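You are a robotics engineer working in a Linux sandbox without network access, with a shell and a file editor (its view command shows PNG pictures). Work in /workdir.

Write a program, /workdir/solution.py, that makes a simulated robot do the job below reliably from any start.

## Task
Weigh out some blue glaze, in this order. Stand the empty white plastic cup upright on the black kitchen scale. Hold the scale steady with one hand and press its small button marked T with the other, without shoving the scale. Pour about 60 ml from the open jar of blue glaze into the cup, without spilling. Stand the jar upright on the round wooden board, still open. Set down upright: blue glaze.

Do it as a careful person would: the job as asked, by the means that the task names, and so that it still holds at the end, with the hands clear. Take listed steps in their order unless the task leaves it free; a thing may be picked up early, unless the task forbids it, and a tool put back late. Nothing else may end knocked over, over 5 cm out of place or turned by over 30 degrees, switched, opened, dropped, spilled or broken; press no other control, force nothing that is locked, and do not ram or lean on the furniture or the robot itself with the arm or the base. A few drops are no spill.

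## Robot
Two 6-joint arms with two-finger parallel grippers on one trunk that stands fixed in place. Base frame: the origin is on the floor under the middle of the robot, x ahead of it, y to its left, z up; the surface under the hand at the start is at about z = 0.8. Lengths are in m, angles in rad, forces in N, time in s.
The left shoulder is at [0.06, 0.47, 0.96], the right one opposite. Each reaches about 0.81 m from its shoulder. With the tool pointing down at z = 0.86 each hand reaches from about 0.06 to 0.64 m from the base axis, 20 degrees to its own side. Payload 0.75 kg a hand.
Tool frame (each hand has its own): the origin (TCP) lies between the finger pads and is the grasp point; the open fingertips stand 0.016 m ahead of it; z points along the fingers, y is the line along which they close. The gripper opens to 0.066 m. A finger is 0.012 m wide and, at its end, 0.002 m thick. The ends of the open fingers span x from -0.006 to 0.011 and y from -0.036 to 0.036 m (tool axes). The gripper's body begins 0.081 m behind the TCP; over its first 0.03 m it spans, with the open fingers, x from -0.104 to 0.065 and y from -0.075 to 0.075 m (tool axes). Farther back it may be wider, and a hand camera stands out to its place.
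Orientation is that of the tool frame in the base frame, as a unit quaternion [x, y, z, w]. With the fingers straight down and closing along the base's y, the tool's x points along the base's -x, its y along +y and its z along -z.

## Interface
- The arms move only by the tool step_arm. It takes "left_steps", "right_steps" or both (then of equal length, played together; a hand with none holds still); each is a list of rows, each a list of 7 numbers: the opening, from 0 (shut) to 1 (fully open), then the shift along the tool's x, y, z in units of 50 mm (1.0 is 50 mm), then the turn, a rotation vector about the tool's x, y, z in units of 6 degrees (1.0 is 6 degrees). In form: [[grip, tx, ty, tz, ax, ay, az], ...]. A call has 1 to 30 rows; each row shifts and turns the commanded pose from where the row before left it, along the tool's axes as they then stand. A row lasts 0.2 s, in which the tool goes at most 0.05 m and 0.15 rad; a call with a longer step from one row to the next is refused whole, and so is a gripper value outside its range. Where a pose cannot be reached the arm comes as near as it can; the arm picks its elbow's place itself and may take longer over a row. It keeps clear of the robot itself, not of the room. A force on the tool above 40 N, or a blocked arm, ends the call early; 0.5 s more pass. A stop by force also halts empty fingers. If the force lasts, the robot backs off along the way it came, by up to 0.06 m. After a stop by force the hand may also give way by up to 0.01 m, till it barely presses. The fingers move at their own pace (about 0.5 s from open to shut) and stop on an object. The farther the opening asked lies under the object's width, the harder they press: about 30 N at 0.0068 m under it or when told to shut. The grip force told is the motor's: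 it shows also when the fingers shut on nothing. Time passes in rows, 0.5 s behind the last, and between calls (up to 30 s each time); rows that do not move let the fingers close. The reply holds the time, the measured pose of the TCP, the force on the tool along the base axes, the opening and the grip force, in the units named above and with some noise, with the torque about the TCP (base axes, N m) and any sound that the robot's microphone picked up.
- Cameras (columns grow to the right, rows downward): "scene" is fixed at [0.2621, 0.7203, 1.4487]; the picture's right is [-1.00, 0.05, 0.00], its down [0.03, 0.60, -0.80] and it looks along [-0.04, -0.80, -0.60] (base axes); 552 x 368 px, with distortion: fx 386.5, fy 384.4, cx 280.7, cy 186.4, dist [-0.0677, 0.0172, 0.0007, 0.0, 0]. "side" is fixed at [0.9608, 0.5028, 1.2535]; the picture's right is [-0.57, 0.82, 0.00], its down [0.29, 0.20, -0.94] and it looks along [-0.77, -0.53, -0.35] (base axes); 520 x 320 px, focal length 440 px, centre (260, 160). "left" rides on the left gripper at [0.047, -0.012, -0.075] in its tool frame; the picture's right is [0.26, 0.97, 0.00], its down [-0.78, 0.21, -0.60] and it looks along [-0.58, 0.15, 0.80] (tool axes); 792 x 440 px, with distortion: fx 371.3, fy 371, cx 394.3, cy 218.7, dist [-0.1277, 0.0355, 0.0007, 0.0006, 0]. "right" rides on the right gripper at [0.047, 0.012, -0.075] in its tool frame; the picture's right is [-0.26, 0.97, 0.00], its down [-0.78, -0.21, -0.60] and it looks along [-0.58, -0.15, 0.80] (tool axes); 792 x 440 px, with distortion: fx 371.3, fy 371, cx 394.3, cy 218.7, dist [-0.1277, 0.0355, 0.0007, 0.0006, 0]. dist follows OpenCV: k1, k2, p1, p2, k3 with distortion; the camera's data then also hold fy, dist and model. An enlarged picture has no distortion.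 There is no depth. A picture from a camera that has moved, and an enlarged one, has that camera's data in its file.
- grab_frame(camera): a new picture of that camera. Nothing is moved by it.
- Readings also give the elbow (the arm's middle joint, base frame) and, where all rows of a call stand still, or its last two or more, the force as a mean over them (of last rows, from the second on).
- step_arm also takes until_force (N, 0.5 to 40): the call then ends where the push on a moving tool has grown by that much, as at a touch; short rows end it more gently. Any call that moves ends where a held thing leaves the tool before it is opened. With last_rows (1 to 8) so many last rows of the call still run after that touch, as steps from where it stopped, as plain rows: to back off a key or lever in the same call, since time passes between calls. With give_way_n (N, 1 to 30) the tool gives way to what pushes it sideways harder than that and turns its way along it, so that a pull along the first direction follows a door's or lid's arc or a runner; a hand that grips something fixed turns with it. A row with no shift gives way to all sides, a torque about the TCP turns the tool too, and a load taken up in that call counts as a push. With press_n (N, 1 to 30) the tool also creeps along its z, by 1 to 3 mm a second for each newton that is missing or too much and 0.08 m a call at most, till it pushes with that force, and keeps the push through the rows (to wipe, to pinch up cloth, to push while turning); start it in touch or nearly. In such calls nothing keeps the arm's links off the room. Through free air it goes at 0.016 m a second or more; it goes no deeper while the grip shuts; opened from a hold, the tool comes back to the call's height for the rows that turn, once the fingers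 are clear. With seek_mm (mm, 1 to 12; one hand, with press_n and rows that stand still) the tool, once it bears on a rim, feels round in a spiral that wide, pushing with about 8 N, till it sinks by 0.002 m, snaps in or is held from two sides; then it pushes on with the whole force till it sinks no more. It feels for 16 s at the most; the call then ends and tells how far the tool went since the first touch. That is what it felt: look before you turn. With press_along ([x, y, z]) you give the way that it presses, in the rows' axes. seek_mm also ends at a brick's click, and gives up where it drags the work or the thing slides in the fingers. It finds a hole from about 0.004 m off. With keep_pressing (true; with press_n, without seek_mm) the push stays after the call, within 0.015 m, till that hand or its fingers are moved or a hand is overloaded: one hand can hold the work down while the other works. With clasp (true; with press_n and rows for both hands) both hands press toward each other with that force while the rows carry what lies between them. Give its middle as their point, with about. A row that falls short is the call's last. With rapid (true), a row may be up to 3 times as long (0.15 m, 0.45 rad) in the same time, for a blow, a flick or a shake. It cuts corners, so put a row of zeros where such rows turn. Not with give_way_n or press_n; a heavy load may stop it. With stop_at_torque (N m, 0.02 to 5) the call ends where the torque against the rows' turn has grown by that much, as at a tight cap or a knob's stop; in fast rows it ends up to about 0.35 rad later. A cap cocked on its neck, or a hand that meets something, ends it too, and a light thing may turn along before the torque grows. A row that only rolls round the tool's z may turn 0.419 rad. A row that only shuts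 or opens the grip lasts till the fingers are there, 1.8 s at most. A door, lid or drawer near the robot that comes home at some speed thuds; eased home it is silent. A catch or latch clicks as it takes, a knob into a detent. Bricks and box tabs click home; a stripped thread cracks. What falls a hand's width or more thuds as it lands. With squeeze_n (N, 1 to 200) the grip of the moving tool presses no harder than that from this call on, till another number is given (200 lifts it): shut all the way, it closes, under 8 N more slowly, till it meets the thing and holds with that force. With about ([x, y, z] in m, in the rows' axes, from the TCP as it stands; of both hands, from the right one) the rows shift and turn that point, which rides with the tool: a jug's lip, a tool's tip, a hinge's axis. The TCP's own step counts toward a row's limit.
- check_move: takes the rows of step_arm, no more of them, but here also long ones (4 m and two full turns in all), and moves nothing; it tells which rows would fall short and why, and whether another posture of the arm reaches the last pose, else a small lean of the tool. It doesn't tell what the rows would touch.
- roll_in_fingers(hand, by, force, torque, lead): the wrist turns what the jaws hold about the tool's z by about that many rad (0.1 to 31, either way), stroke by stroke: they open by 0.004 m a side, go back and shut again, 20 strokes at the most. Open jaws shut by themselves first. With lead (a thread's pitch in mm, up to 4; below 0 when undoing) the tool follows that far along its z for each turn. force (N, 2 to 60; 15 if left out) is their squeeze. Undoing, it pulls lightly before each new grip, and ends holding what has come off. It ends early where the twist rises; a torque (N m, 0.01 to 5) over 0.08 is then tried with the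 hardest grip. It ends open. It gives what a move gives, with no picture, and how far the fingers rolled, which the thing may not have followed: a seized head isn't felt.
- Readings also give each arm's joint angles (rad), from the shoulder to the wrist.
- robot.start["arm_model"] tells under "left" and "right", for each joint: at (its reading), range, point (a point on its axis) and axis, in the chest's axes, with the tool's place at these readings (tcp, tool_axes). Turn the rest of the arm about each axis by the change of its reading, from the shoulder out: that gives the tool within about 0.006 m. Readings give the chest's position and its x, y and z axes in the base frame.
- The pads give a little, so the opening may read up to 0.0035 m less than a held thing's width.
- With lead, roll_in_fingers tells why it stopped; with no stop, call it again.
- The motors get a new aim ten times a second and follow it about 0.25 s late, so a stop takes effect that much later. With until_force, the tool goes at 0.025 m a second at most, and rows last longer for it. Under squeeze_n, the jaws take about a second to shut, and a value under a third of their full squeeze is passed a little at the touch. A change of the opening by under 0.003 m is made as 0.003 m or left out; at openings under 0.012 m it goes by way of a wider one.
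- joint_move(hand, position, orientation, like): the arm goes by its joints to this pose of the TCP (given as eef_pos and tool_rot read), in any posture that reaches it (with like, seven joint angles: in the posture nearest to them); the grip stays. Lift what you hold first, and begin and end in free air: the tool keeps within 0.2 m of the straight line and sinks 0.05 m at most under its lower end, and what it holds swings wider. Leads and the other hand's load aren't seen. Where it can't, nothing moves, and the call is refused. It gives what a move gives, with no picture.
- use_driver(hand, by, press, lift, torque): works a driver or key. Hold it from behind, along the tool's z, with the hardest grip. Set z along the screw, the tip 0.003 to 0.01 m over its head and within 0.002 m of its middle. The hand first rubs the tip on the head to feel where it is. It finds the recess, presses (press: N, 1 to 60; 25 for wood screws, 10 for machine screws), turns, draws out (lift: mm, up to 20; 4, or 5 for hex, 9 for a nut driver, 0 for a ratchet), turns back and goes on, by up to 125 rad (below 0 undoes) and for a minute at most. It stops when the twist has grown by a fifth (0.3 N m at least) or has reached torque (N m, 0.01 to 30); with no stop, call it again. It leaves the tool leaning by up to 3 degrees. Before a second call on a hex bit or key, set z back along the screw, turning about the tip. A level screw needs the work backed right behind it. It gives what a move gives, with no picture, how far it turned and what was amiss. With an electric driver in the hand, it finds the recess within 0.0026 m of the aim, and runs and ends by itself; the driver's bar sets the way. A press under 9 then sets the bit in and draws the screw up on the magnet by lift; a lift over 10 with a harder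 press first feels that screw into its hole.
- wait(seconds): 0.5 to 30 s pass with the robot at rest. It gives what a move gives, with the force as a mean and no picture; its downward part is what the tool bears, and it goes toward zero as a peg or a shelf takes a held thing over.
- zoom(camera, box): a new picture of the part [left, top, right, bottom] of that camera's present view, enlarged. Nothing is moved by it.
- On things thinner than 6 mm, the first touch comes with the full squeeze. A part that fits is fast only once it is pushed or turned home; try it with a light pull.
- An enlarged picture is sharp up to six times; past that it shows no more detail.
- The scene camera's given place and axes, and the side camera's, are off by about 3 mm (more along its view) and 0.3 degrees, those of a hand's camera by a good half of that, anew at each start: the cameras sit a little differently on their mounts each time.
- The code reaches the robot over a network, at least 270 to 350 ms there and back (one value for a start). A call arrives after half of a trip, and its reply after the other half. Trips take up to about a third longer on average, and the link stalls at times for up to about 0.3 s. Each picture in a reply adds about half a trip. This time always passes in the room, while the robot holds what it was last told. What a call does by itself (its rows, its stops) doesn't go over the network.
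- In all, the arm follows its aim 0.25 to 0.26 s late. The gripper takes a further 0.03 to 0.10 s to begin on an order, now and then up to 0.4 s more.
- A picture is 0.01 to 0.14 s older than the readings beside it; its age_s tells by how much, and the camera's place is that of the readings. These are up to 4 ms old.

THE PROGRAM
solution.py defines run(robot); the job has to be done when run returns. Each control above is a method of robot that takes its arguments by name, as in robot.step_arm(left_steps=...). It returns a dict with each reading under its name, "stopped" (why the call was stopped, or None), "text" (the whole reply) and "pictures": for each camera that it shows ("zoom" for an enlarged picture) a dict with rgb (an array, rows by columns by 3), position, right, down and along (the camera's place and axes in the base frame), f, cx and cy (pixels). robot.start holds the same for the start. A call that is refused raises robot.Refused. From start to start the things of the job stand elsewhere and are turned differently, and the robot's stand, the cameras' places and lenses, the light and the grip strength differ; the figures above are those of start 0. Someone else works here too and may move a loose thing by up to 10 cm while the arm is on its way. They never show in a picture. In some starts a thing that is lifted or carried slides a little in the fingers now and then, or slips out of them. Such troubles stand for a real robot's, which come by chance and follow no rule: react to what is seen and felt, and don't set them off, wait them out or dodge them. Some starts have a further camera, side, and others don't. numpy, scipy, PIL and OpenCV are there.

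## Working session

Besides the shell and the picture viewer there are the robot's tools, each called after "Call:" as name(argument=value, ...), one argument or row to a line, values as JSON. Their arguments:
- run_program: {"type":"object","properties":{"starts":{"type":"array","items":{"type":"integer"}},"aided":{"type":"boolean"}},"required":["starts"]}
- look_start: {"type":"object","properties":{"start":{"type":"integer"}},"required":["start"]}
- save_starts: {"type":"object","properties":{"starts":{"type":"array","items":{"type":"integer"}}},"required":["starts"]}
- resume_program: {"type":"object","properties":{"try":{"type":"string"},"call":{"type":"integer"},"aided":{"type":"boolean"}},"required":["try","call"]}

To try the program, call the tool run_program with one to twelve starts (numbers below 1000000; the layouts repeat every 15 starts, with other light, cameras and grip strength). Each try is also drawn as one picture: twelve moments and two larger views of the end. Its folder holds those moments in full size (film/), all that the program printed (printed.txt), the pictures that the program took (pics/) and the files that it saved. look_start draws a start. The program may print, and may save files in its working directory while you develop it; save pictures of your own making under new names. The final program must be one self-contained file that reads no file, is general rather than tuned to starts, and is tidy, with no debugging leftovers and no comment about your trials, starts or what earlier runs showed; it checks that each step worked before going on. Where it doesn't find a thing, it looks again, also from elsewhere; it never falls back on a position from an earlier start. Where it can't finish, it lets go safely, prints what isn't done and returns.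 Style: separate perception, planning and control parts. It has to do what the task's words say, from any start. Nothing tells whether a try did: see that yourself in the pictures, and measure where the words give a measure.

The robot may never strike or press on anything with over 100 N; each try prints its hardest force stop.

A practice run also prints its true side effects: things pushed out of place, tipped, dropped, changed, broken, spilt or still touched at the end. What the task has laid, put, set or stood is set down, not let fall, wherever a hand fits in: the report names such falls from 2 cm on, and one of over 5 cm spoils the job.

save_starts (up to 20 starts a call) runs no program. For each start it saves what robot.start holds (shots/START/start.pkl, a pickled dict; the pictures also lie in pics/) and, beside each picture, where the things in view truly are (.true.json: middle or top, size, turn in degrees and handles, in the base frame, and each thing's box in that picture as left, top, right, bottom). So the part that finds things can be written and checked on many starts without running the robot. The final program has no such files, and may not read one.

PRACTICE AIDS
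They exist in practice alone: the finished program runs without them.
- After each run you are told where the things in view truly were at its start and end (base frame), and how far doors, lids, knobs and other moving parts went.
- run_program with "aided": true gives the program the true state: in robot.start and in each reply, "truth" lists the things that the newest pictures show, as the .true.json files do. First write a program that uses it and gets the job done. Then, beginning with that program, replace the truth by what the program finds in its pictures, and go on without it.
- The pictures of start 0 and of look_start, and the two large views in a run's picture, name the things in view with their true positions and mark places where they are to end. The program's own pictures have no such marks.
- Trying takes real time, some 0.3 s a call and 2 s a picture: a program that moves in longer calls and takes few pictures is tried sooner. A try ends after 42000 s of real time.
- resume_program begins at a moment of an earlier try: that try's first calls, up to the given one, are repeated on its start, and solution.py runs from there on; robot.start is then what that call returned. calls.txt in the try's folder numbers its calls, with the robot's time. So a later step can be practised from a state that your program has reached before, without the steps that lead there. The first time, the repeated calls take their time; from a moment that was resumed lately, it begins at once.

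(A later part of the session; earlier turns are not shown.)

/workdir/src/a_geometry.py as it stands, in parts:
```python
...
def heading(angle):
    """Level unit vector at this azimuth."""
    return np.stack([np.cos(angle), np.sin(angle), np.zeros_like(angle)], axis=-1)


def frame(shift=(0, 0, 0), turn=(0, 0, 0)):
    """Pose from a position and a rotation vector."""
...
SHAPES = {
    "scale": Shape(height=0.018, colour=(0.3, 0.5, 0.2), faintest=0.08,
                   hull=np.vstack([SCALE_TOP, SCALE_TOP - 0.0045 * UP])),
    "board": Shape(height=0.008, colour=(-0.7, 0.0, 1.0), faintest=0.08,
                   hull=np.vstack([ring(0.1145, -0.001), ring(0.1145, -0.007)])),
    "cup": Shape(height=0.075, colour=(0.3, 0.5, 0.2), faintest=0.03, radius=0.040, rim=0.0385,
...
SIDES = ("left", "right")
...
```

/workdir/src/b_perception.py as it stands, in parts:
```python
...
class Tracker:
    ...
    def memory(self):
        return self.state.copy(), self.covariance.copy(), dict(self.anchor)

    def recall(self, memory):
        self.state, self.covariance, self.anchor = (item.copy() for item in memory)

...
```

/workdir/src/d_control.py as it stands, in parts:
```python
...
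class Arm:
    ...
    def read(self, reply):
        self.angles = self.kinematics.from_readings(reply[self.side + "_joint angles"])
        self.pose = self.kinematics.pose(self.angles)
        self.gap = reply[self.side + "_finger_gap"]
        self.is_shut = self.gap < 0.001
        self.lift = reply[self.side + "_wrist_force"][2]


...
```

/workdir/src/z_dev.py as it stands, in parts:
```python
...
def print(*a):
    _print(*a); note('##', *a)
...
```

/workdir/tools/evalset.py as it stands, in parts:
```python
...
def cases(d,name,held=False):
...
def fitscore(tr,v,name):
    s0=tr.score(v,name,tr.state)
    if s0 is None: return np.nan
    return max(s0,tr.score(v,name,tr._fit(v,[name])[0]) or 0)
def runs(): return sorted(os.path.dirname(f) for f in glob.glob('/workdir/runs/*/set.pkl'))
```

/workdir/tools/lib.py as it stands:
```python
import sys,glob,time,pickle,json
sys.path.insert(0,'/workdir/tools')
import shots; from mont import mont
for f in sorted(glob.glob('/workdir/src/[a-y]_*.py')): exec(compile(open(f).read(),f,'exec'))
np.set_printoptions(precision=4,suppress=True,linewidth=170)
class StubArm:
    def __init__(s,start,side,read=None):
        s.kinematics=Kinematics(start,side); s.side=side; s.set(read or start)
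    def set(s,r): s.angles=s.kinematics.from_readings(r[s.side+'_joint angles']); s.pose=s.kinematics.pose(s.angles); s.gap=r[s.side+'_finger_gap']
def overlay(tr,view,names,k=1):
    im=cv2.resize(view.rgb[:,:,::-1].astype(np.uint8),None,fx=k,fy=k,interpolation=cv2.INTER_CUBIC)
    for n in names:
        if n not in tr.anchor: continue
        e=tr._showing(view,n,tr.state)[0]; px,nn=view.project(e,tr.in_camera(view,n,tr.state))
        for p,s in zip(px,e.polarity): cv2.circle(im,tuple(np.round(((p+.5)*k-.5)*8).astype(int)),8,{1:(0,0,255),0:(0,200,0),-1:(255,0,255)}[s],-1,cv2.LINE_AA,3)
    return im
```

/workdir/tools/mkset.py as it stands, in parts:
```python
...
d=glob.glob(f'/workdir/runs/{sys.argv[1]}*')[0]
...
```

Call:
run_program(
  starts=[34,36,24,29,31,23],
  aided=true,
)

```text
start 34: the program ran to its end; ended at 355 s after 183 calls; force stops 0; side effects: none; picture: runs/023_start34/film.png
truly, at the start (base frame, m): mixing cup middle [0.301, 0.17, 0.838], turned 102.0 degrees; scale pan top [0.323, -0.028, 0.818], turned 90.0 degrees; scale middle [0.341, -0.028, 0.809], turned 90.0 degrees; scale tare button middle [0.427, 0.028, 0.819], slid to -0.0 (shut 0.0, open 0.002); blue glaze jar middle [0.257, -0.173, 0.841], turned -6.0 degrees; wooden bat middle [0.325, -0.36, 0.804], turned -90.0 degrees; rolling pin middle [0.485, -0.34, 0.828], turned -90.0 degrees; cut-out clay disc middle [0.58, -0.33, 0.809], turned -90.0 degrees; small ball of soft clay middle [0.56, -0.055, 0.831]; large ball of soft clay middle [0.55, 0.06, 0.834]; cut-out clay disc middle [0.6, -0.31, 0.809], turned -90.0 degrees; scrap dish middle [0.6, -0.33, 0.818], turned -90.0 degrees; cut-out clay disc middle [0.6, -0.35, 0.809], turned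 -90.0 degrees; wooden rib middle [0.53, 0.222, 0.803], turned -20.0 degrees; cut-out clay disc middle [0.62, -0.33, 0.809], turned -90.0 degrees; clay board middle [0.555, 0.0, 0.806], turned -88.0 degrees
truly, at the end (base frame, m): mixing cup middle [0.324, -0.032, 0.856], turned 55.0 degrees; scale pan top [0.323, -0.028, 0.818], turned 91.0 degrees; scale middle [0.341, -0.028, 0.809], turned 91.0 degrees; scale tare button middle [0.427, 0.028, 0.819], slid to -0.0 (shut 0.0, open 0.002); blue glaze jar middle [0.324, -0.357, 0.849], turned -33.0 degrees; wooden bat middle [0.325, -0.36, 0.804], turned -90.0 degrees; blue glaze jar lid middle [0.3, -0.56, 0.807], turned -90.0 degrees; rolling pin middle [0.485, -0.34, 0.828], turned -90.0 degrees; cordless drill middle [0.558, 0.399, 0.893], turned 10.0 degrees; drill trigger middle [0.587, 0.404, 0.915], slid to -0.0 (shut 0.0, open 0.008); water bowl middle [0.32, 0.68, 0.831], turned -90.0 degrees; wooden rib middle [0.53, 0.222, 0.803], turned -20.0 degrees; cut-out clay disc middle [0.58, -0.33, 0.809], turned -90.0 degrees; bisque test tile middle [0.47, -0.62, 0.804], turned -90.0 degrees
truly, parts that move: scale tare button slides from 0 (shut) to 2 (open) mm: -0 at the start, -0 to 1.3 on the way, -0 at the end; drill trigger slides from 0 (shut) to 8 (open) mm: -0 at the start, -0 to -0 on the way, -0 at the end; drill clutch ring turns from 0 (shut) to 320 (open) degrees: 320.4 at the start, 320.4 to 320.4 on the way, 320.4 at the end; drill chuck with its bit turns from 0 (shut) to 90 (open) degrees: 0 at the start, 0 to 0 on the way, 0 at the end; turntable platter turns from 0 (shut) to 90 (open) degrees: -0 at the start, -0 to -0 on the way, -0 at the end
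Done: the scale shows 58 g of glaze.

start 36: the program ran to its end; ended at 349 s after 195 calls; force stops 0; side effects: none; picture: runs/023_start36/film.png
truly, at the start (base frame, m): mixing cup middle [0.325, 0.232, 0.838], turned -90.0 degrees; scale pan top [0.352, 0.015, 0.818], turned -91.0 degrees; scale middle [0.334, 0.015, 0.809], turned -91.0 degrees; scale tare button middle [0.247, -0.039, 0.819], slid to -0.0 (shut 0.0, open 0.002); blue glaze jar middle [0.253, -0.143, 0.841], turned 33.0 degrees; wooden bat middle [0.326, -0.389, 0.804], turned 2.0 degrees; large ball of soft clay middle [0.55, 0.06, 0.834]; wooden rib middle [0.53, 0.222, 0.803], turned -20.0 degrees; clay board middle [0.555, 0.0, 0.806], turned -88.0 degrees; small ball of soft clay middle [0.56, -0.055, 0.831]; rolling pin middle [0.485, -0.34, 0.828], turned -90.0 degrees; drill direction selector middle [0.568, 0.404, 0.932], slid to 0.004 (shut -0.004, open 0.004); cordless drill middle [0.558, 0.399, 0.893], turned 10.0 degrees
truly, at the end (base frame, m): mixing cup middle [0.352, 0.013, 0.856], turned -137.0 degrees; scale pan top [0.352, 0.015, 0.818], turned -91.0 degrees; scale middle [0.334, 0.015, 0.809], turned -91.0 degrees; scale tare button middle [0.247, -0.039, 0.819], slid to -0.0 (shut 0.0, open 0.002); blue glaze jar middle [0.328, -0.386, 0.849], turned 75.0 degrees; wooden bat middle [0.326, -0.389, 0.804], turned 2.0 degrees; blue glaze jar lid middle [0.3, -0.56, 0.807], turned -90.0 degrees; rolling pin middle [0.485, -0.34, 0.828], turned -90.0 degrees; cordless drill middle [0.558, 0.399, 0.893], turned 10.0 degrees; wooden rib middle [0.53, 0.222, 0.803], turned -20.0 degrees; cut-out clay disc middle [0.58, -0.33, 0.809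], turned -90.0 degrees; bisque test tile middle [0.47, -0.62, 0.804], turned -90.0 degrees; scrap dish middle [0.6, -0.33, 0.818], turned -90.0 degrees
truly, parts that move: scale tare button slides from 0 (shut) to 2 (open) mm: -0 at the start, -0 to 1.8 on the way, -0 at the end; drill direction selector slides from -4 (shut) to 4 (open) mm: 4 at the start, 4 to 4 on the way, 4 at the end; drill trigger slides from 0 (shut) to 8 (open) mm: -0 at the start, -0 to -0 on the way, -0 at the end; drill clutch ring turns from 0 (shut) to 320 (open) degrees: 320.4 at the start, 320.4 to 320.4 on the way, 320.4 at the end; drill chuck with its bit turns from 0 (shut) to 90 (open) degrees: 0 at the start, 0 to 0 on the way, 0 at the end; wheel speed dial turns from 0 (shut) to 240 (open) degrees: 0 at the start, 0 to 0 on the way, 0 at the end
Done: the scale shows 58 g of glaze.

start 24: the program ran to its end; ended at 378 s after 216 calls; force stops 0; side effects: none; picture: runs/023_start24/film.png
truly, at the start (base frame, m): mixing cup middle [0.305, 0.233, 0.838], turned -141.0 degrees; scale pan top [0.358, 0.05, 0.818], turned -90.0 degrees; scale middle [0.34, 0.05, 0.809], turned -90.0 degrees; scale tare button middle [0.254, -0.005, 0.819], slid to -0.0 (shut 0.0, open 0.002); blue glaze jar middle [0.241, -0.123, 0.841], turned 116.0 degrees; wooden bat middle [0.325, -0.31, 0.804], turned -90.0 degrees; rolling pin middle [0.485, -0.29, 0.828], turned -90.0 degrees; small ball of soft clay middle [0.56, -0.005, 0.831]; large ball of soft clay middle [0.55, 0.11, 0.834]; clay board middle [0.555, 0.05, 0.806], turned -88.0 degrees; wooden rib middle [0.53, 0.272, 0.803], turned -20.0 degrees; cut-out clay disc middle [0.58, -0.28, 0.809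], turned -90.0 degrees
truly, at the end (base frame, m): mixing cup middle [0.357, 0.048, 0.856], turned -127.0 degrees; scale pan top [0.358, 0.05, 0.818], turned -90.0 degrees; scale middle [0.34, 0.05, 0.809], turned -90.0 degrees; scale tare button middle [0.254, -0.005, 0.819], slid to -0.0 (shut 0.0, open 0.002); blue glaze jar middle [0.326, -0.31, 0.849], turned 47.0 degrees; wooden bat middle [0.325, -0.31, 0.804], turned -90.0 degrees; blue glaze jar lid middle [0.3, -0.51, 0.807], turned -90.0 degrees; rolling pin middle [0.485, -0.29, 0.828], turned -90.0 degrees; cordless drill middle [0.558, 0.449, 0.893], turned 10.0 degrees; drill clutch ring middle [0.613, 0.458, 0.958], turned to 320.4 degrees (shut 0.0, open 320.0); bisque test tile middle [0.47, -0.57, 0.804], turned -90.0 degrees; cut-out clay disc middle [0.58, -0.28, 0.809], turned -90.0 degrees; stirring stick middle [0.25, -0.71, 0.802], turned -92.0 degrees
truly, parts that move: scale tare button slides from 0 (shut) to 2 (open) mm: -0 at the start, -0 to 2 on the way, -0 at the end; drill clutch ring turns from 0 (shut) to 320 (open) degrees: 320.4 at the start, 320.4 to 320.4 on the way, 320.4 at the end; drill direction selector slides from -4 (shut) to 4 (open) mm: 4 at the start, 4 to 4 on the way, 4 at the end; drill trigger slides from 0 (shut) to 8 (open) mm: -0 at the start, -0 to -0 on the way, -0 at the end; drill chuck with its bit turns from 0 (shut) to 90 (open) degrees: 0 at the start, 0 to 0 on the way, 0 at the end
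Setback: the board is no longer seen where it was.
Done: the scale shows 59 g of glaze.

start 29: the program ran to its end; ended at 390 s after 216 calls; force stops 0; side effects: none; picture: runs/023_start29/film.png
truly, at the start (base frame, m): mixing cup middle [0.365, 0.198, 0.838], turned -80.0 degrees; scale pan top [0.358, 0.0, 0.818], turned -90.0 degrees; scale middle [0.34, 0.0, 0.809], turned -90.0 degrees; scale tare button middle [0.254, -0.055, 0.819], slid to -0.0 (shut 0.0, open 0.002); blue glaze jar middle [0.332, -0.146, 0.841], turned -72.0 degrees; wooden bat middle [0.325, -0.36, 0.804], turned -90.0 degrees; rolling pin middle [0.485, -0.34, 0.828], turned -90.0 degrees; small ball of soft clay middle [0.56, -0.055, 0.831]; large ball of soft clay middle [0.55, 0.06, 0.834]; wooden rib middle [0.53, 0.222, 0.803], turned -20.0 degrees; clay board middle [0.555, 0.0, 0.806], turned -88.0 degrees; cut-out clay disc middle [0.58, -0.33, 0.809], turned -90.0 degrees; cut-out clay disc middle [0.6, -0.31, 0.809], turned -90.0 degrees; scrap dish middle [0.6, -0.33, 0.818], turned -90.0 degrees; cut-out clay disc middle [0.6, -0.35, 0.809], turned -90.0 degrees; cut-out clay disc middle [0.62, -0.33, 0.809], turned -90.0 degrees
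truly, at the end (base frame, m): mixing cup middle [0.356, 0.0, 0.856], turned -63.0 degrees; scale pan top [0.358, 0.0, 0.818], turned -90.0 degrees; scale middle [0.34, 0.0, 0.809], turned -90.0 degrees; scale tare button middle [0.254, -0.055, 0.819], slid to -0.0 (shut 0.0, open 0.002); blue glaze jar middle [0.324, -0.348, 0.849], turned -17.0 degrees; wooden bat middle [0.325, -0.36, 0.804], turned -90.0 degrees; blue glaze jar lid middle [0.3, -0.56, 0.807], turned -90.0 degrees; rolling pin middle [0.485, -0.34, 0.828], turned -90.0 degrees; cordless drill middle [0.558, 0.399, 0.893], turned 10.0 degrees; water bowl middle [0.32, 0.68, 0.831], turned -90.0 degrees; wooden rib middle [0.53, 0.222, 0.803], turned -20.0 degrees; cut-out clay disc middle [0.58, -0.33, 0.809], turned -90.0 degrees; bisque test tile middle [0.47, -0.62, 0.804], turned -90.0 degrees; scrap dish middle [0.6, -0.33, 0.818], turned -90.0 degrees; cut-out clay disc middle [0.6, -0.35, 0.809], turned -90.0 degrees
truly, parts that move: scale tare button slides from 0 (shut) to 2 (open) mm: -0 at the start, -0 to 2 on the way, -0 at the end; drill direction selector slides from -4 (shut) to 4 (open) mm: 4 at the start, 4 to 4 on the way, 4 at the end; drill trigger slides from 0 (shut) to 8 (open) mm: -0 at the start, -0 to -0 on the way, -0 at the end; drill clutch ring turns from 0 (shut) to 320 (open) degrees: 320.4 at the start, 320.4 to 320.4 on the way, 320.4 at the end; drill chuck with its bit turns from 0 (shut) to 90 (open) degrees: 0 at the start, 0 to 0 on the way, 0 at the end; wheel speed dial turns from 0 (shut) to 240 (open) degrees: 0 at the start, 0 to 0 on the way, 0 at the end
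Done: the scale shows 59 g of glaze.

start 31: the program ran to its end; ended at 391 s after 206 calls; force stops 0; side effects: none; picture: runs/023_start31/film.png
truly, at the start (base frame, m): mixing cup middle [0.306, 0.221, 0.838], turned -114.0 degrees; scale pan top [0.333, -0.006, 0.818], turned 87.0 degrees; scale middle [0.351, -0.007, 0.809], turned 87.0 degrees; scale tare button middle [0.44, 0.043, 0.819], slid to -0.0 (shut 0.0, open 0.002); blue glaze jar middle [0.408, -0.151, 0.841], turned 179.0 degrees; wooden bat middle [0.375, -0.326, 0.804], turned 89.0 degrees; rolling pin middle [0.535, -0.34, 0.828], turned -90.0 degrees; small ball of soft clay middle [0.61, -0.055, 0.831]; large ball of soft clay middle [0.6, 0.06, 0.834]; clay board middle [0.605, 0.0, 0.806], turned -88.0 degrees; cut-out clay disc middle [0.63, -0.33, 0.809], turned -90.0 degrees
truly, at the end (base frame, m): mixing cup middle [0.333, -0.008, 0.856], turned -88.0 degrees; scale pan top [0.333, -0.006, 0.818], turned 87.0 degrees; scale middle [0.351, -0.007, 0.809], turned 87.0 degrees; scale tare button middle [0.44, 0.043, 0.819], slid to -0.0 (shut 0.0, open 0.002); blue glaze jar middle [0.377, -0.325, 0.849], turned 137.0 degrees; wooden bat middle [0.375, -0.326, 0.804], turned 89.0 degrees; blue glaze jar lid middle [0.35, -0.56, 0.807], turned -90.0 degrees; rolling pin middle [0.535, -0.34, 0.828], turned -90.0 degrees; cordless drill middle [0.608, 0.399, 0.893], turned 10.0 degrees; water bowl middle [0.37, 0.68, 0.831], turned -90.0 degrees; drill trigger middle [0.637, 0.404, 0.915], slid to -0.0 (shut 0.0, open 0.008); wheel speed dial middle [0.52, 0.622, 0.854], turned to 0.0 degrees (shut 0.0, open 240.0)
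truly, parts that move: scale tare button slides from 0 (shut) to 2 (open) mm: -0 at the start, -0 to 1.1 on the way, -0 at the end; drill trigger slides from 0 (shut) to 8 (open) mm: -0 at the start, -0 to -0 on the way, -0 at the end; drill clutch ring turns from 0 (shut) to 320 (open) degrees: 320.4 at the start, 320.4 to 320.4 on the way, 320.4 at the end; drill chuck with its bit turns from 0 (shut) to 90 (open) degrees: 0 at the start, 0 to 0 on the way, 0 at the end; wheel speed dial turns from 0 (shut) to 240 (open) degrees: 0 at the start, 0 to 0 on the way, 0 at the end
Done: the scale shows 60 g of glaze.

start 23: the program ran to its end; ended at 356 s after 196 calls; force stops 0; side effects: none; picture: runs/023_start23/film.png
truly, at the start (base frame, m): mixing cup middle [0.326, 0.206, 0.838], turned -89.0 degrees; scale pan top [0.287, -0.025, 0.818], turned 177.0 degrees; scale middle [0.288, -0.007, 0.809], turned 177.0 degrees; scale tare button middle [0.237, 0.081, 0.819], slid to -0.0 (shut 0.0, open 0.002); blue glaze jar middle [0.388, -0.212, 0.841], turned -30.0 degrees; wooden bat middle [0.325, -0.41, 0.804], turned -90.0 degrees; wooden rib middle [0.53, 0.173, 0.803], turned -20.0 degrees; small ball of soft clay middle [0.56, -0.105, 0.831]; large ball of soft clay middle [0.55, 0.01, 0.834]; drill direction selector middle [0.568, 0.355, 0.932], slid to 0.004 (shut -0.004, open 0.004); clay board middle [0.555, -0.05, 0.806], turned -88.0 degrees; cordless drill middle [0.558, 0.349, 0.893], turned 10.0 degrees; drill trigger middle [0.587, 0.354, 0.915], slid to -0.0 (shut 0.0, open 0.008); rolling pin middle [0.485, -0.39, 0.828], turned -90.0 degrees; drill clutch ring middle [0.613, 0.359, 0.958], turned to 320.4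 degrees (shut 0.0, open 320.0)
truly, at the end (base frame, m): mixing cup middle [0.285, -0.026, 0.856], turned -77.0 degrees; scale pan top [0.287, -0.025, 0.818], turned 177.0 degrees; scale middle [0.288, -0.007, 0.809], turned 177.0 degrees; scale tare button middle [0.237, 0.082, 0.819], slid to -0.0 (shut 0.0, open 0.002); blue glaze jar middle [0.322, -0.408, 0.849], turned -31.0 degrees; wooden bat middle [0.325, -0.41, 0.804], turned -90.0 degrees; rolling pin middle [0.485, -0.39, 0.828], turned -90.0 degrees; blue glaze jar lid middle [0.3, -0.61, 0.807], turned -90.0 degrees; cordless drill middle [0.558, 0.349, 0.893], turned 10.0 degrees; water bowl middle [0.32, 0.63, 0.831], turned -90.0 degrees; drill trigger middle [0.587, 0.354, 0.915], slid to -0.0 (shut 0.0, open 0.008); drill clutch ring middle [0.613, 0.359, 0.958], turned to 320.4 degrees (shut 0.0, open 320.0); drill chuck with its bit middle [0.65, 0.365, 0.958], turned to 0.0 degrees (shut 0.0, open 90.0); cut-out clay disc middle [0.58, -0.38, 0.809], turned -90.0 degrees; wooden rib middle [0.53, 0.173, 0.803], turned -20.0 degrees; scrap dish middle [0.6, -0.38, 0.818], turned -90.0 degrees
truly, parts that move: scale tare button slides from 0 (shut) to 2 (open) mm: -0 at the start, -0 to 1.7 on the way, -0 at the end; drill direction selector slides from -4 (shut) to 4 (open) mm: 4 at the start, 4 to 4 on the way, 4 at the end; drill trigger slides from 0 (shut) to 8 (open) mm: -0 at the start, -0 to -0 on the way, -0 at the end; drill clutch ring turns from 0 (shut) to 320 (open) degrees: 320.4 at the start, 320.4 to 320.4 on the way, 320.4 at the end; drill chuck with its bit turns from 0 (shut) to 90 (open) degrees: 0 at the start, 0 to 0 on the way, 0 at the end; wheel speed dial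 turns from 0 (shut) to 240 (open) degrees: 0 at the start, 0 to 0 on the way, 0 at the end
Done: the scale shows 60 g of glaze.
```

```bash
cd /workdir && python3 tools/summ.py 023 | grep -v " True off"; grep -c side runs/023*/out.txt; grep -n "Setback" -B16 -A22 runs/023_start24/out.txt | cut -c1-150; grep -n "board" runs/023_start29/out.txt | cut -c1-130 | tail -22
```

```text
023_start23 54.1:6 57.9:29 61.2:46 63.2:57 63.6:61 0.4:60 | lip 6.0 tilterr 1.0
     ## turned the scale round
023_start24 54.4:5 58.0:30 62.0:49 63.5:59 0.8:59 | lip 7.0 tilterr 1.0
     ## turned the scale round
     ## Setback: the board is no longer seen where it was.
023_start29 51.7:5 56.2:29 59.7:46 61.9:59 0.3:59 | lip 7.0 tilterr 5.0
     ## turned the scale round
023_start31 53.9:9 57.8:33 61.4:50 62.9:60 0.5:60 | lip 7.0 tilterr 1.0
     ## turned the scale round
023_start34 53.8:5 57.2:29 60.8:46 63.1:58 0.1:58 | lip 6.0 tilterr 1.0
     ## turned the scale round
023_start36 54.2:4 57.5:27 61.1:45 63.7:58 0.3:58 | lip 7.0 tilterr 1.0
     ## turned the scale round
runs/023_start23/out.txt:0
runs/023_start24/out.txt:0
runs/023_start29/out.txt:0
runs/023_start31/out.txt:0
runs/023_start34/out.txt:0
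runs/023_start36/out.txt:0
213-[171 t=301.4] observe sceneZ jar 0.51(-0 -4 3) tilt 62/62
214-[172 t=303.8] tip_jar 63.6 -> 63.5 lip (-5 3 41)
215-[174 t=305.6] observe leftZ scale 0.81(1 -7 -1)
216-[174 t=305.6] grams left 59
217-[175 t=312.9] tip_jar 0.0 -> 0.8 lip (-6 3 108)
218-[176 t=312.9] observe leftZ scale 0.77(1 -7 -1)
219-[176 t=312.9] grams left 59
220-[176 t=312.9] pour =========== (2.8 -0.0 -0.6 -7.3 1.6 1.5) (0.0 -0.9 1.1 -0.9 0.4 -0.9) cpu 15.4
221-[177 t=318.8] move left (240 360 1080) lean 0 err (-1 1 0) q (-34 -28 114 7 93 2)
222-[178 t=318.8] observe sceneZ board 0.44(-1 -10 0)
223-[180 t=330.5] move right (309 -344 918) lean 20 err (-2 -2 0) q (41 -6 127 -21 63 81)
224-[181 t=330.5] observe sceneZ jar 0.74(-0 -6 1) tilt 0/0
225-[182 t=330.5] observe right 
226-[183 t=330.5] observe sceneZ board! 0.37(-1 -9 0)
227-[184 t=330.5] observe right 
228-[185 t=330.5] observe sceneZ board! 0.37(-1 -9 0)
229:## Setback: the board is no longer seen where it was.
230-[186 t=334.7] reach right (309 -345 930) lean 20 err (-1.0 1.4 2.9) F -10.8 other -2.4 gap 0.0034
231-[187 t=334.7] observe sceneZ board! 0.37(-1 -9 0)
232-[188 t=334.7] observe right 
233-[189 t=334.7] observe sceneZ board! 0.37(-1 -9 0)
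234-[190 t=334.7] observe right 
235-[191 t=334.7] guesses scene board (322 -321 808) (274 -329 808)
236-[192 t=334.7] observe sceneZ board! 0.46(0 -8 0)
237-[193 t=334.7] observe sceneZ board! -0.01(-3 -9 -0)
238-[193 t=334.7] viewpoint 
239-[194 t=345.2] move left (276 -129 1056) lean 58 err (-1 -1 -8) q (-66 27 72 -35 34 -82)
240-[194 t=345.2] grip left 0.066 -> 0.066
241-[195 t=345.2] guesses left board (330 -313 808) (282 -305 808)
242-[196 t=345.2] observe leftZ board 0.89(1 -2 0)
243-[197 t=348.3] move right (307 -335 917) lean 20 err (-0 -1 0) q (43 -5 127 -22 63 82)
244-[198 t=348.3] observe left jar 0.75(-0 -4 -0) tilt 0/1 board 0.86(-1 -4 0)
245-[199 t=348.3] observe right 
246-[200 t=348.3] observe left jar 0.75(-0 -4 -1) tilt 0/1 board 0.86(-1 -4 0)
247-[201 t=351.8] reach right (307 -336 902) lean 20 err (-0.1 0.1 -1.4) F 5.6 other -0.3 gap 0.0034
248-[202 t=353.0] reach right (307 -336 896) lean 20 err (0.0 -0.8 -0.5) F 5.1 other 0.5 gap 0.0034
249-[203 t=354.0] reach right (307 -337 893) lean 20 err (-0.6 -0.1 -1.0) F 5.1 other 0.1 gap 0.0034
250-[204 t=355.0] reach right (306 -337 889) lean 20 err (0.1 -0.2 -0.0) F 5.5 other 0.3 gap 0.0034
251-[205 t=356.0] reach right (306 -337 887) lean 20 err (1.1 0.4 1.4) F 10.9 other 1.1 gap 0.0034
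47:[34 t=101.9] observe sceneZ board! 0.08(292 832 -0)
51:[37 t=114.5] guesses right board (322 -356 808)
52:[38 t=114.5] observe rightZ board 0.87(-1 1 0)
133:[111 t=237.4] grasp ('jar', 'board', True) right grip (120 124 -32)
140:[122 t=253.5] observe right jar 0.52(-1 -1 0) board! 0.65(-2 -1 0)
153:[132 t=268.8] observe left scale 0.91(-2 1 -0) cup 0.86(-1 0 -0) jar! 0.30(-4 0 -3) tilt 3/4 board 0.69(-3 -0 0)
155:[135 t=280.2] observe left scale 0.90(-1 1 -1) cup 0.92(-1 0 -0) jar! 0.02(-5 -2 -1) tilt 0/5 board 0.76(-3 0 0)
157:[137 t=280.2] observe left scale 0.91(-1 1 -1) cup 0.89(-1 0 -0) jar! 0.15(-3 3 -1) tilt 3/5 board 0.77(-3 0 0)
159:[139 t=287.1] observe left scale 0.90(-1 1 -1) cup 0.82(-1 0 -0) board 0.77(-3 0 0)
217:[186 t=340.9] observe sceneZ board! 0.11(-3 -0 0)
218:[187 t=340.9] observe sceneZ board! 0.10(-3 -0 0)
219:[188 t=340.9] guesses scene board (328 -370 808)
220:[189 t=340.9] observe sceneZ board! 0.26(-2 -9 0)
222:[190 t=340.9] guesses scene board (330 -364 808)
223:[191 t=340.9] observe sceneZ board! 0.17(-2 -8 0)
227:[193 t=349.7] guesses left board (322 -348 808)
228:[194 t=349.7] observe leftZ board 0.84(-3 6 0)
231:[198 t=361.2] observe left scale 0.90(0 1 -1) cup 0.84(-1 1 0) board 0.86(-3 3 0)
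241:[207 t=371.1] observe left scale 0.90(0 1 -1) cup 0.83(-1 1 0) board 0.86(-3 2 0)
245:[211 t=378.8] observe right scale 0.82(0 1 -1) jar 0.73(-1 -1 1) board 0.84(-2 0 0)
246:[212 t=378.8] observe sceneZ board! 0.09(-2 0 0)
247:[213 t=378.8] observe left scale 0.90(0 1 -1) cup 0.78(-1 1 0) board 0.85(-2 1 0)
```

```bash
cd /workdir && sed -n '1,12p;133,214p' runs/023_start29/out.txt | cut -c1-140 | grep -v "grams\|leftZ scale"; cat tools/raw.py | head -12; cat tools/replay.py | head -30
```

```text
[1 t=0.0] guesses scene scale (338 4 818) (338 -12 818) (338 4 818) (338 -12 818) (562 20 818) cpu 5.8
[2 t=0.0] observe sceneZ scale 0.88(-6 6 -0)
[3 t=0.0] guesses scene board (322 -364 808)
[4 t=0.0] observe sceneZ board! 0.22(-5 -2 0)
[5 t=0.0] guesses scene cup (360 205 875) (419 61 893) (379 86 893) (329 -74 893) (404 76 893) cpu 1.9
[6 t=0.0] observe sceneZ cup 0.59(-5 8 -0)
[7 t=0.0] guesses scene jar (325 -145 883) (350 -150 883) (345 -545 883) cpu 2.8
[8 t=0.0] observe sceneZ jar 0.70(-5 1 1)
[9 t=18.7] move right (240 -360 1080) lean 0 err (1 -0 1) q (31 -28 113 0 95 -3)
[9 t=18.7] viewpoint 
[10 t=21.2] move left (257 56 1007) lean 25 err (-0 -1 0) q (-54 15 83 -25 77 -39)
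[10 t=21.2] grip left 0.066 -> 0.066
[111 t=237.4] grasp ('jar', 'board', True) right grip (120 124 -32)
[112 t=240.3] grip right 0.03 -> 0.03
[113 t=243.9] move right (350 -173 952) lean 22 err (-3 1 1) q (55 6 106 -23 56 34)
[114 t=243.9] observe right jar 0.72(-1 -2 0)
[117 t=248.7] reach right (350 -172 918) lean 22 err (-0.5 -1.3 -1.9) F -9.6 other 0.8 gap 0.03
[118 t=248.7] observe right jar 0.71(-2 -2 0)
[121 t=253.5] reach right (349 -172 882) lean 22 err (0.5 -0.9 -1.1) F -1.1 other 0.8 gap 0.03
[122 t=253.5] observe right jar 0.52(-1 -1 0) board! 0.65(-2 -1 0)
[123 t=257.4] grip right 0 -> 0.0045
[124 t=258.4] grip right 0 -> 0.0036
[125 t=260.4] reach right (349 -170 913) lean 22 err (-1.4 0.2 -7.4) F -14.2 other -0.4 gap 0.0033
[126 t=260.4] observe sceneZ jar 0.50(-4 -1 -3) tilt 3/4
[127 t=260.4] observe sceneZ scale 0.84(-3 1 -0)
[128 t=260.4] observe sceneZ cup 0.69(-1 0 -0)
[128 t=260.4] pour az 165
[128 t=260.4] viewpoint 
[129 t=267.3] move left (349 184 1052) lean 58 err (-3 -1 -2) q (-21 14 92 -57 95 -20)
[130 t=268.8] grip left 0.066 -> 0.066
[132 t=268.8] observe left scale 0.91(-2 1 -0) cup 0.86(-1 0 -0) jar! 0.30(-4 0 -3) tilt 3/4 board 0.69(-3 -0 0)
[134 t=280.2] move right (407 -12 1002) lean 21 err (2 -0 -5) q (54 31 59 -3 69 -20)
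[135 t=280.2] observe left scale 0.90(-1 1 -1) cup 0.92(-1 0 -0) jar! 0.02(-5 -2 -1) tilt 0/5 board 0.76(-3 0 0)
[136 t=280.2] observe sceneZ jar 0.37(-3 3 -1) tilt 3/5
[137 t=280.2] observe left scale 0.91(-1 1 -1) cup 0.89(-1 0 -0) jar! 0.15(-3 3 -1) tilt 3/5 board 0.77(-3 0 0)
[138 t=287.1] tip_jar 24.0 -> 24.0 lip (-7 2 91)
[139 t=287.1] observe left scale 0.90(-1 1 -1) cup 0.82(-1 0 -0) board 0.77(-3 0 0)
[140 t=287.1] observe sceneZ jar 0.49(-2 1 -0) tilt 25/28
[141 t=290.0] tip_jar 27.6 -> 27.6 lip (-7 1 92)
[143 t=290.0] observe sceneZ jar 0.46(-2 2 -0) tilt 28/30
[144 t=292.7] tip_jar 30.8 -> 31.0 lip (-5 1 95)
[146 t=292.7] observe sceneZ jar 0.40(-1 1 1) tilt 31/34
[147 t=295.3] tip_jar 34.2 -> 34.1 lip (-6 2 88)
[149 t=295.3] observe sceneZ jar! 0.14(-2 3 1) tilt 34/36
[150 t=295.3] observe sceneZ jar! 0.10(-2 3 2) tilt 34/36
[151 t=298.6] tip_jar 37.1 -> 37.0 lip (-5 1 83)
[153 t=298.6] observe sceneZ jar! 0.28(-2 2 1) tilt 37/39
[154 t=298.6] observe sceneZ jar! 0.25(-2 2 1) tilt 37/39
[155 t=302.1] tip_jar 40.0 -> 40.1 lip (-7 3 82)
[157 t=302.1] observe sceneZ jar! 0.19(-2 2 1) tilt 40/42
[158 t=302.1] observe sceneZ jar 0.39(-1 -0 1) tilt 40/42
[159 t=305.6] tip_jar 43.1 -> 42.8 lip (-6 2 73)
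[161 t=305.6] observe sceneZ jar 0.34(0 1 1) tilt 43/45
[162 t=308.2] tip_jar 45.5 -> 45.7 lip (-7 2 69)
[164 t=308.2] observe sceneZ jar! 0.24(-1 1 1) tilt 46/48
[165 t=308.2] observe sceneZ jar! 0.21(-1 1 2) tilt 46/48
[166 t=311.6] tip_jar 48.7 -> 48.7 lip (-6 2 63)
[168 t=311.6] observe left scale 0.89(-1 0 -1) cup 0.83(-1 0 -0) jar 0.49(-0 1 1) tilt 49/51
[169 t=314.7] tip_jar 51.9 -> 51.7 lip (-7 1 49)
[171 t=314.7] observe left scale 0.89(-1 1 -1) cup 0.84(-1 1 -0) jar 0.57(-1 1 0) tilt 52/54
[172 t=317.6] tip_jar 55.9 -> 56.2 lip (-6 2 54)
[175 t=319.4] observe left scale 0.89(-1 0 -1) cup 0.79(-1 1 -0) jar 0.57(-1 2 0) tilt 56/58
[176 t=322.2] tip_jar 59.8 -> 59.7 lip (-7 -0 45)
[179 t=324.1] observe left scale 0.89(-1 0 -1) cup 0.84(-1 1 0) jar 0.55(-1 2 2) tilt 60/61
[180 t=326.9] tip_jar 61.7 -> 61.9 lip (-5 1 42)
[183 t=336.1] tip_jar 0.0 -> 0.3 lip (-4 0 114)
"""raw.py RUN calls cols scale [crop l,t,r,b]: raw pictures of a logged run"""
import sys,glob,pickle,cv2; sys.path.insert(0,'/workdir/tools'); from mont import mont
D=pickle.load(open(glob.glob(f'/workdir/runs/{sys.argv[1]}*/log.pkl')[0],'rb'))['log']; ims=[];tags=[]
for n in map(int,sys.argv[2].split(',')):
    for c,p in D[n-1][2]['pictures'].items():
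        i=cv2.imdecode(p['rgb'],1)[:,:,::-1].copy(); i=cv2.resize(i,(round(i.shape[1]*440/i.shape[0]),440))
        if len(sys.argv)>5: l,t,r,b=map(int,sys.argv[5].split(',')); i=i[t:b,l:r].copy()
        ims.append(i); tags.append(f"{n} {D[n-1][1].get('camera')}")
mont(ims,'/workdir/view/a.png',int(sys.argv[3]),float(sys.argv[4]),tags)
"""replay.py RUN calls(comma list) [cols scale]: re-run current src on a logged run, draw overlays of the given calls"""
import os,sys,glob,pickle
os.environ['OMP_NUM_THREADS']='1'
sys.path.insert(0,'/workdir/tools'); from mont import mont
for f in sorted(glob.glob('/workdir/src/[a-z]_*.py')): exec(compile(open(f).read(),f,'exec'))
np.set_printoptions(precision=4,suppress=True,linewidth=170)
_l=open('/workdir/tools/lib.py').read(); exec(_l[_l.index('def overlay'):])
def fat(r):
    r=dict(r)
    if r.get('pictures'): r['pictures']={c:dict(p,rgb=cv2.imdecode(p['rgb'],1)) for c,p in r['pictures'].items()}
    return r
class End(BaseException): pass
class Fake:
    class Refused(Exception): pass
    def __init__(s,run,last=10**9): s.D=pickle.load(open(glob.glob(f'/workdir/runs/{run}*/log.pkl')[0],'rb')); s.start=fat(s.D['start']); s.i=0; s.last=last
    def __getattr__(s,name):
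        def call(**kw):
            if s.i>=min(len(s.D['log']),s.last): raise End
            n,k,r=s.D['log'][s.i]; s.i+=1
            if n!=name or k.get('camera')!=kw.get('camera'): _print('diverged at',s.i,n,name); raise End
            if isinstance(r,str): raise s.Refused(r)
            return fat(r)
        return call
def replay(name,last=10**9,hook=None):
    global REPLAY,HOOK
    REPLAY=True; HOOK=hook; os.chdir('/tmp'); open('out.txt','w').close()
    try: run(Fake(name,last))
    except End: pass
if __name__=='__main__':
    want=[int(x) for x in sys.argv[2].split(',')]; ims=[];tags=[]
```

```bash
cd /workdir && python3 tools/replay.py 023_start29 4,132,135,136,149,157 3 0.7 2>&1 | tail -3
```

```text
(no output)
```

View /workdir/view/a.png

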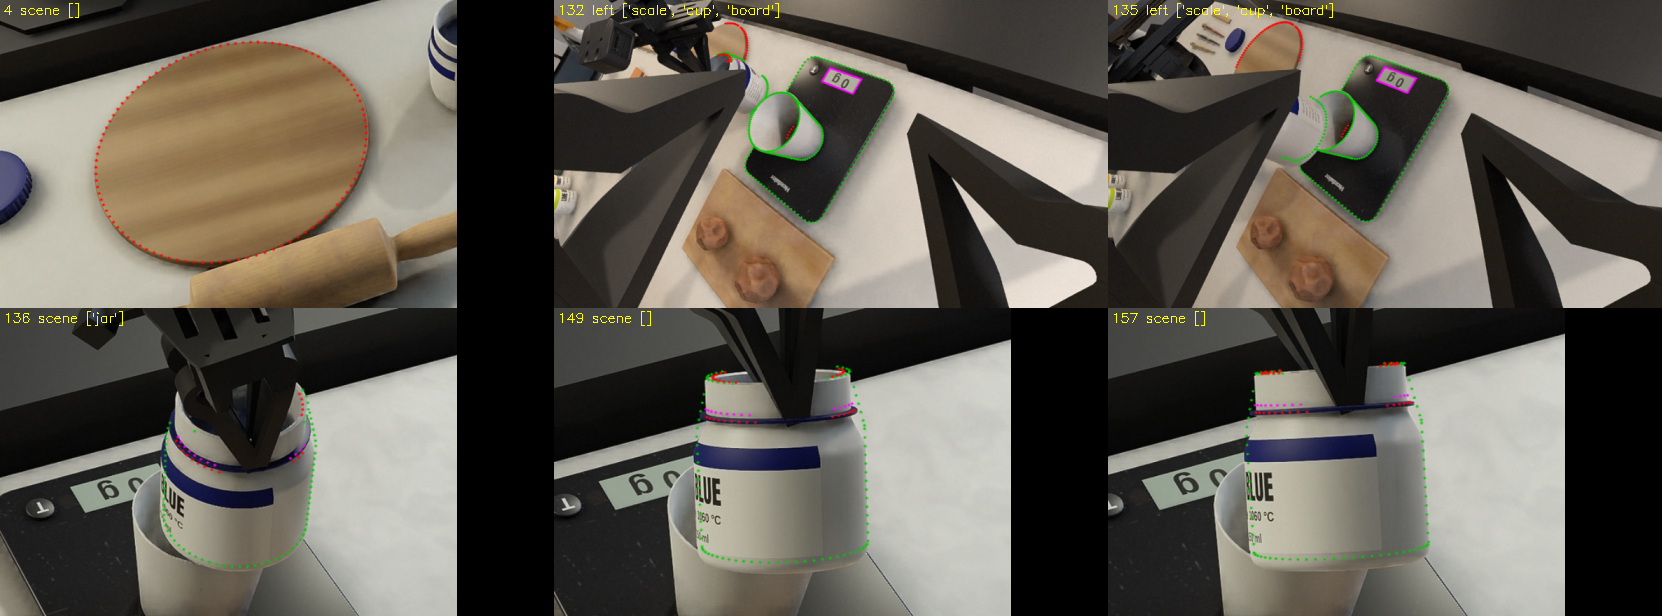

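```bash
cd /workdir && cat tools/mkset.py; time python3 tools/mkset.py 023 2>&1 | tail; ls runs/023*/set.pkl
```

```text
"""mkset.py RUN: replay a run with its own solution.py and keep the tracker's prior at each observe"""
import os,sys,glob,pickle,copy
os.environ['OMP_NUM_THREADS']=os.environ['OPENBLAS_NUM_THREADS']='1'
d=glob.glob(f'/workdir/runs/{sys.argv[1]}*')[0]
src=open('/workdir/tools/replay.py').read().split("if __name__")[0].replace("sorted(glob.glob('/workdir/src/[a-z]_*.py'))","[d+'/solution.py']").replace("os.chdir('/tmp')","os.makedirs('/tmp/w'+name,exist_ok=True); os.chdir('/tmp/w'+name)")
exec(src); cv2.setNumThreads(1); out=[]; f=Tracker.observe
def g(tr,view,names,*a):
    rec=dict(n=SPY.n,camera=view.camera,names=list(names),search=bool(a),memory=tr.memory(),holder=dict(tr.holder),last=dict(tr.last_looked),arms={h:(x.angles,x.gap) for h,x in tr.arms.items()},truth=copy.deepcopy(_T))
    r=f(tr,view,names,*a); rec['ok']=list(r); out.append(rec); return r
Tracker.observe=g
replay(sys.argv[1]); pickle.dump(out,open(d+'/set.pkl','wb')); _print(d,len(out),SPY.n)
Done: the scale shows 60 g of glaze.
/workdir/runs/023_start31 87 206
runs/023_start31/set.pkl
real	0m40.261s
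user	0m38.447s
sys	0m1.804s
```

```bash
cd /workdir && ls -d runs/022* runs/023* | sed 's#runs/##' | grep -v 023_start31 | xargs -P2 -n1 python3 tools/mkset.py 2>&1 | grep workdir | tr '\n' ' '
cat > /tmp/t22.py <<'E'
exec(open('/workdir/tools/evalset.py').read())
B0=SHAPES['board']; E0=edges_of
def variant(k):
    global edges_of
    col,faint,pol,blur=k
    SHAPES['board']=B0._replace(colour=col,faintest=faint)
    def e(name,eye):
        E=E0(name,eye)
        if name=='board': E.polarity[:]=pol
        return E
    edges_of=e
V=[((-.7,0,1),.08,1,0),((-.7,0,1),.04,1,0),((-.4,0,1),.08,1,0),((0,0,1),.08,1,0),((0,0,1),.15,1,0),((0,0,1),.08,0,0)]
def one(d):
    out=[]; rng=np.random.default_rng(0)
    for tr,v,r in cases(d,'board'):
        m=tr.memory(); a=rng.integers(8)*np.pi/4; sh=frame(heading(a)*rng.uniform(.03,.08)); row=[]
        for k in V:
            variant(k); v._slopes={}; tr.recall(m); g=fitscore(tr,v,'board'); tr.anchor['board']=tr.anchor['board']@sh; row.append((g,fitscore(tr,v,'board')))
        out.append((d[-11:],r['n'],r['camera'],row))
    return out
R=sum(Pool(2).map(one,runs()),[]); pickle.dump(R,open('/tmp/t22.pkl','wb'))
for cams in(('scene',),('side',),SIDES):
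    A=np.array([r[3] for r in R if r[2] in cams]); print(cams,len(A))
    if len(A):
      for i,k in enumerate(V): print('  ',k,'true',np.nanpercentile(A[:,i,0],[0,5,15,30,50]).round(2),'false',np.nanpercentile(A[:,i,1],[50,90,98,100]).round(2))
print([(r[0],r[1],r[2],np.round([x[0] for x in r[3]],2).tolist()) for r in R if r[3][0][0]<.45 and r[2]=='scene'])
E
time python3 /tmp/t22.py 2>&1 | grep -v Warn
```

```text
/workdir/runs/022_start12 85 196 /workdir/runs/022_start11 100 212 /workdir/runs/022_start13 89 196 /workdir/runs/022_start14 91 202 /workdir/runs/022_start17 83 191 /workdir/runs/022_start21 88 200 /workdir/runs/023_start23 86 196 /workdir/runs/023_start24 100 216 /workdir/runs/023_start29 94 216 /workdir/runs/023_start34 83 183 /workdir/runs/023_start36 85 195 ('scene',) 43
   ((-0.7, 0, 1), 0.08, 1, 0) true [0.27 0.32 0.45 0.57 0.73] false [0.   0.01 0.04 0.05]
   ((-0.7, 0, 1), 0.04, 1, 0) true [0.15 0.28 0.49 0.6  0.81] false [-0.    0.03  0.06  0.09]
   ((-0.4, 0, 1), 0.08, 1, 0) true [0.17 0.2  0.33 0.5  0.72] false [-0.    0.02  0.05  0.06]
   ((0, 0, 1), 0.08, 1, 0) true [0.01 0.15 0.33 0.41 0.62] false [-0.    0.03  0.06  0.08]
   ((0, 0, 1), 0.15, 1, 0) true [0.01 0.12 0.24 0.37 0.55] false [-0.    0.01  0.04  0.05]
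   ((0, 0, 1), 0.08, 0, 0) true [0.54 0.56 0.62 0.68 0.73] false [0.03 0.06 0.07 0.08]
('side',) 4
   ((-0.7, 0, 1), 0.08, 1, 0) true [0.44 0.45 0.48 0.52 0.64] false [0.01 0.34 0.46 0.48]
   ((-0.7, 0, 1), 0.04, 1, 0) true [0.49 0.5  0.51 0.54 0.68] false [0.01 0.41 0.55 0.58]
   ((-0.4, 0, 1), 0.08, 1, 0) true [0.22 0.26 0.35 0.48 0.56] false [0.01 0.27 0.35 0.38]
   ((0, 0, 1), 0.08, 1, 0) true [0.17 0.22 0.32 0.46 0.53] false [0.02 0.2  0.26 0.28]
   ((0, 0, 1), 0.15, 1, 0) true [0.17 0.21 0.3  0.43 0.49] false [0.01 0.19 0.25 0.26]
   ((0, 0, 1), 0.08, 0, 0) true [0.72 0.72 0.72 0.73 0.76] false [0.01 0.44 0.57 0.6 ]
('left', 'right') 429
   ((-0.7, 0, 1), 0.08, 1, 0) true [0.   0.37 0.57 0.64 0.72] false [0.03 0.43 0.73 0.83]
   ((-0.7, 0, 1), 0.04, 1, 0) true [0.   0.41 0.61 0.72 0.83] false [0.05 0.47 0.8  0.9 ]
   ((-0.4, 0, 1), 0.08, 1, 0) true [0.   0.25 0.57 0.66 0.74] false [0.03 0.37 0.72 0.83]
   ((0, 0, 1), 0.08, 1, 0) true [0.   0.22 0.56 0.66 0.74] false [0.03 0.37 0.73 0.85]
   ((0, 0, 1), 0.15, 1, 0) true [0.   0.17 0.48 0.58 0.62] false [0.02 0.34 0.57 0.75]
   ((0, 0, 1), 0.08, 0, 0) true [0.21 0.49 0.61 0.69 0.76] false [0.06 0.65 0.74 0.85]
[('021_start10', 189, 'scene', [0.33, 0.27, 0.28, 0.19, 0.22, 0.7]), ('022_start12', 175, 'scene', [0.39, 0.45, 0.33, 0.25, 0.22, 0.61]), ('022_start13', 180, 'scene', [0.27, 0.28, 0.17, 0.07, 0.08, 0.73]), ('023_start24', 178, 'scene', [0.44, 0.48, 0.37, 0.38, 0.29, 0.55]), ('023_start24', 183, 'scene', [0.39, 0.4, 0.26, 0.15, 0.16, 0.68]), ('023_start29', 186, 'scene', [0.29, 0.32, 0.2, 0.18, 0.12, 0.58]), ('023_start29', 212, 'scene', [0.32, 0.15, 0.32, 0.33, 0.26, 0.54])]
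real	1m38.019s
user	2m59.141s
sys	0m4.087s
```

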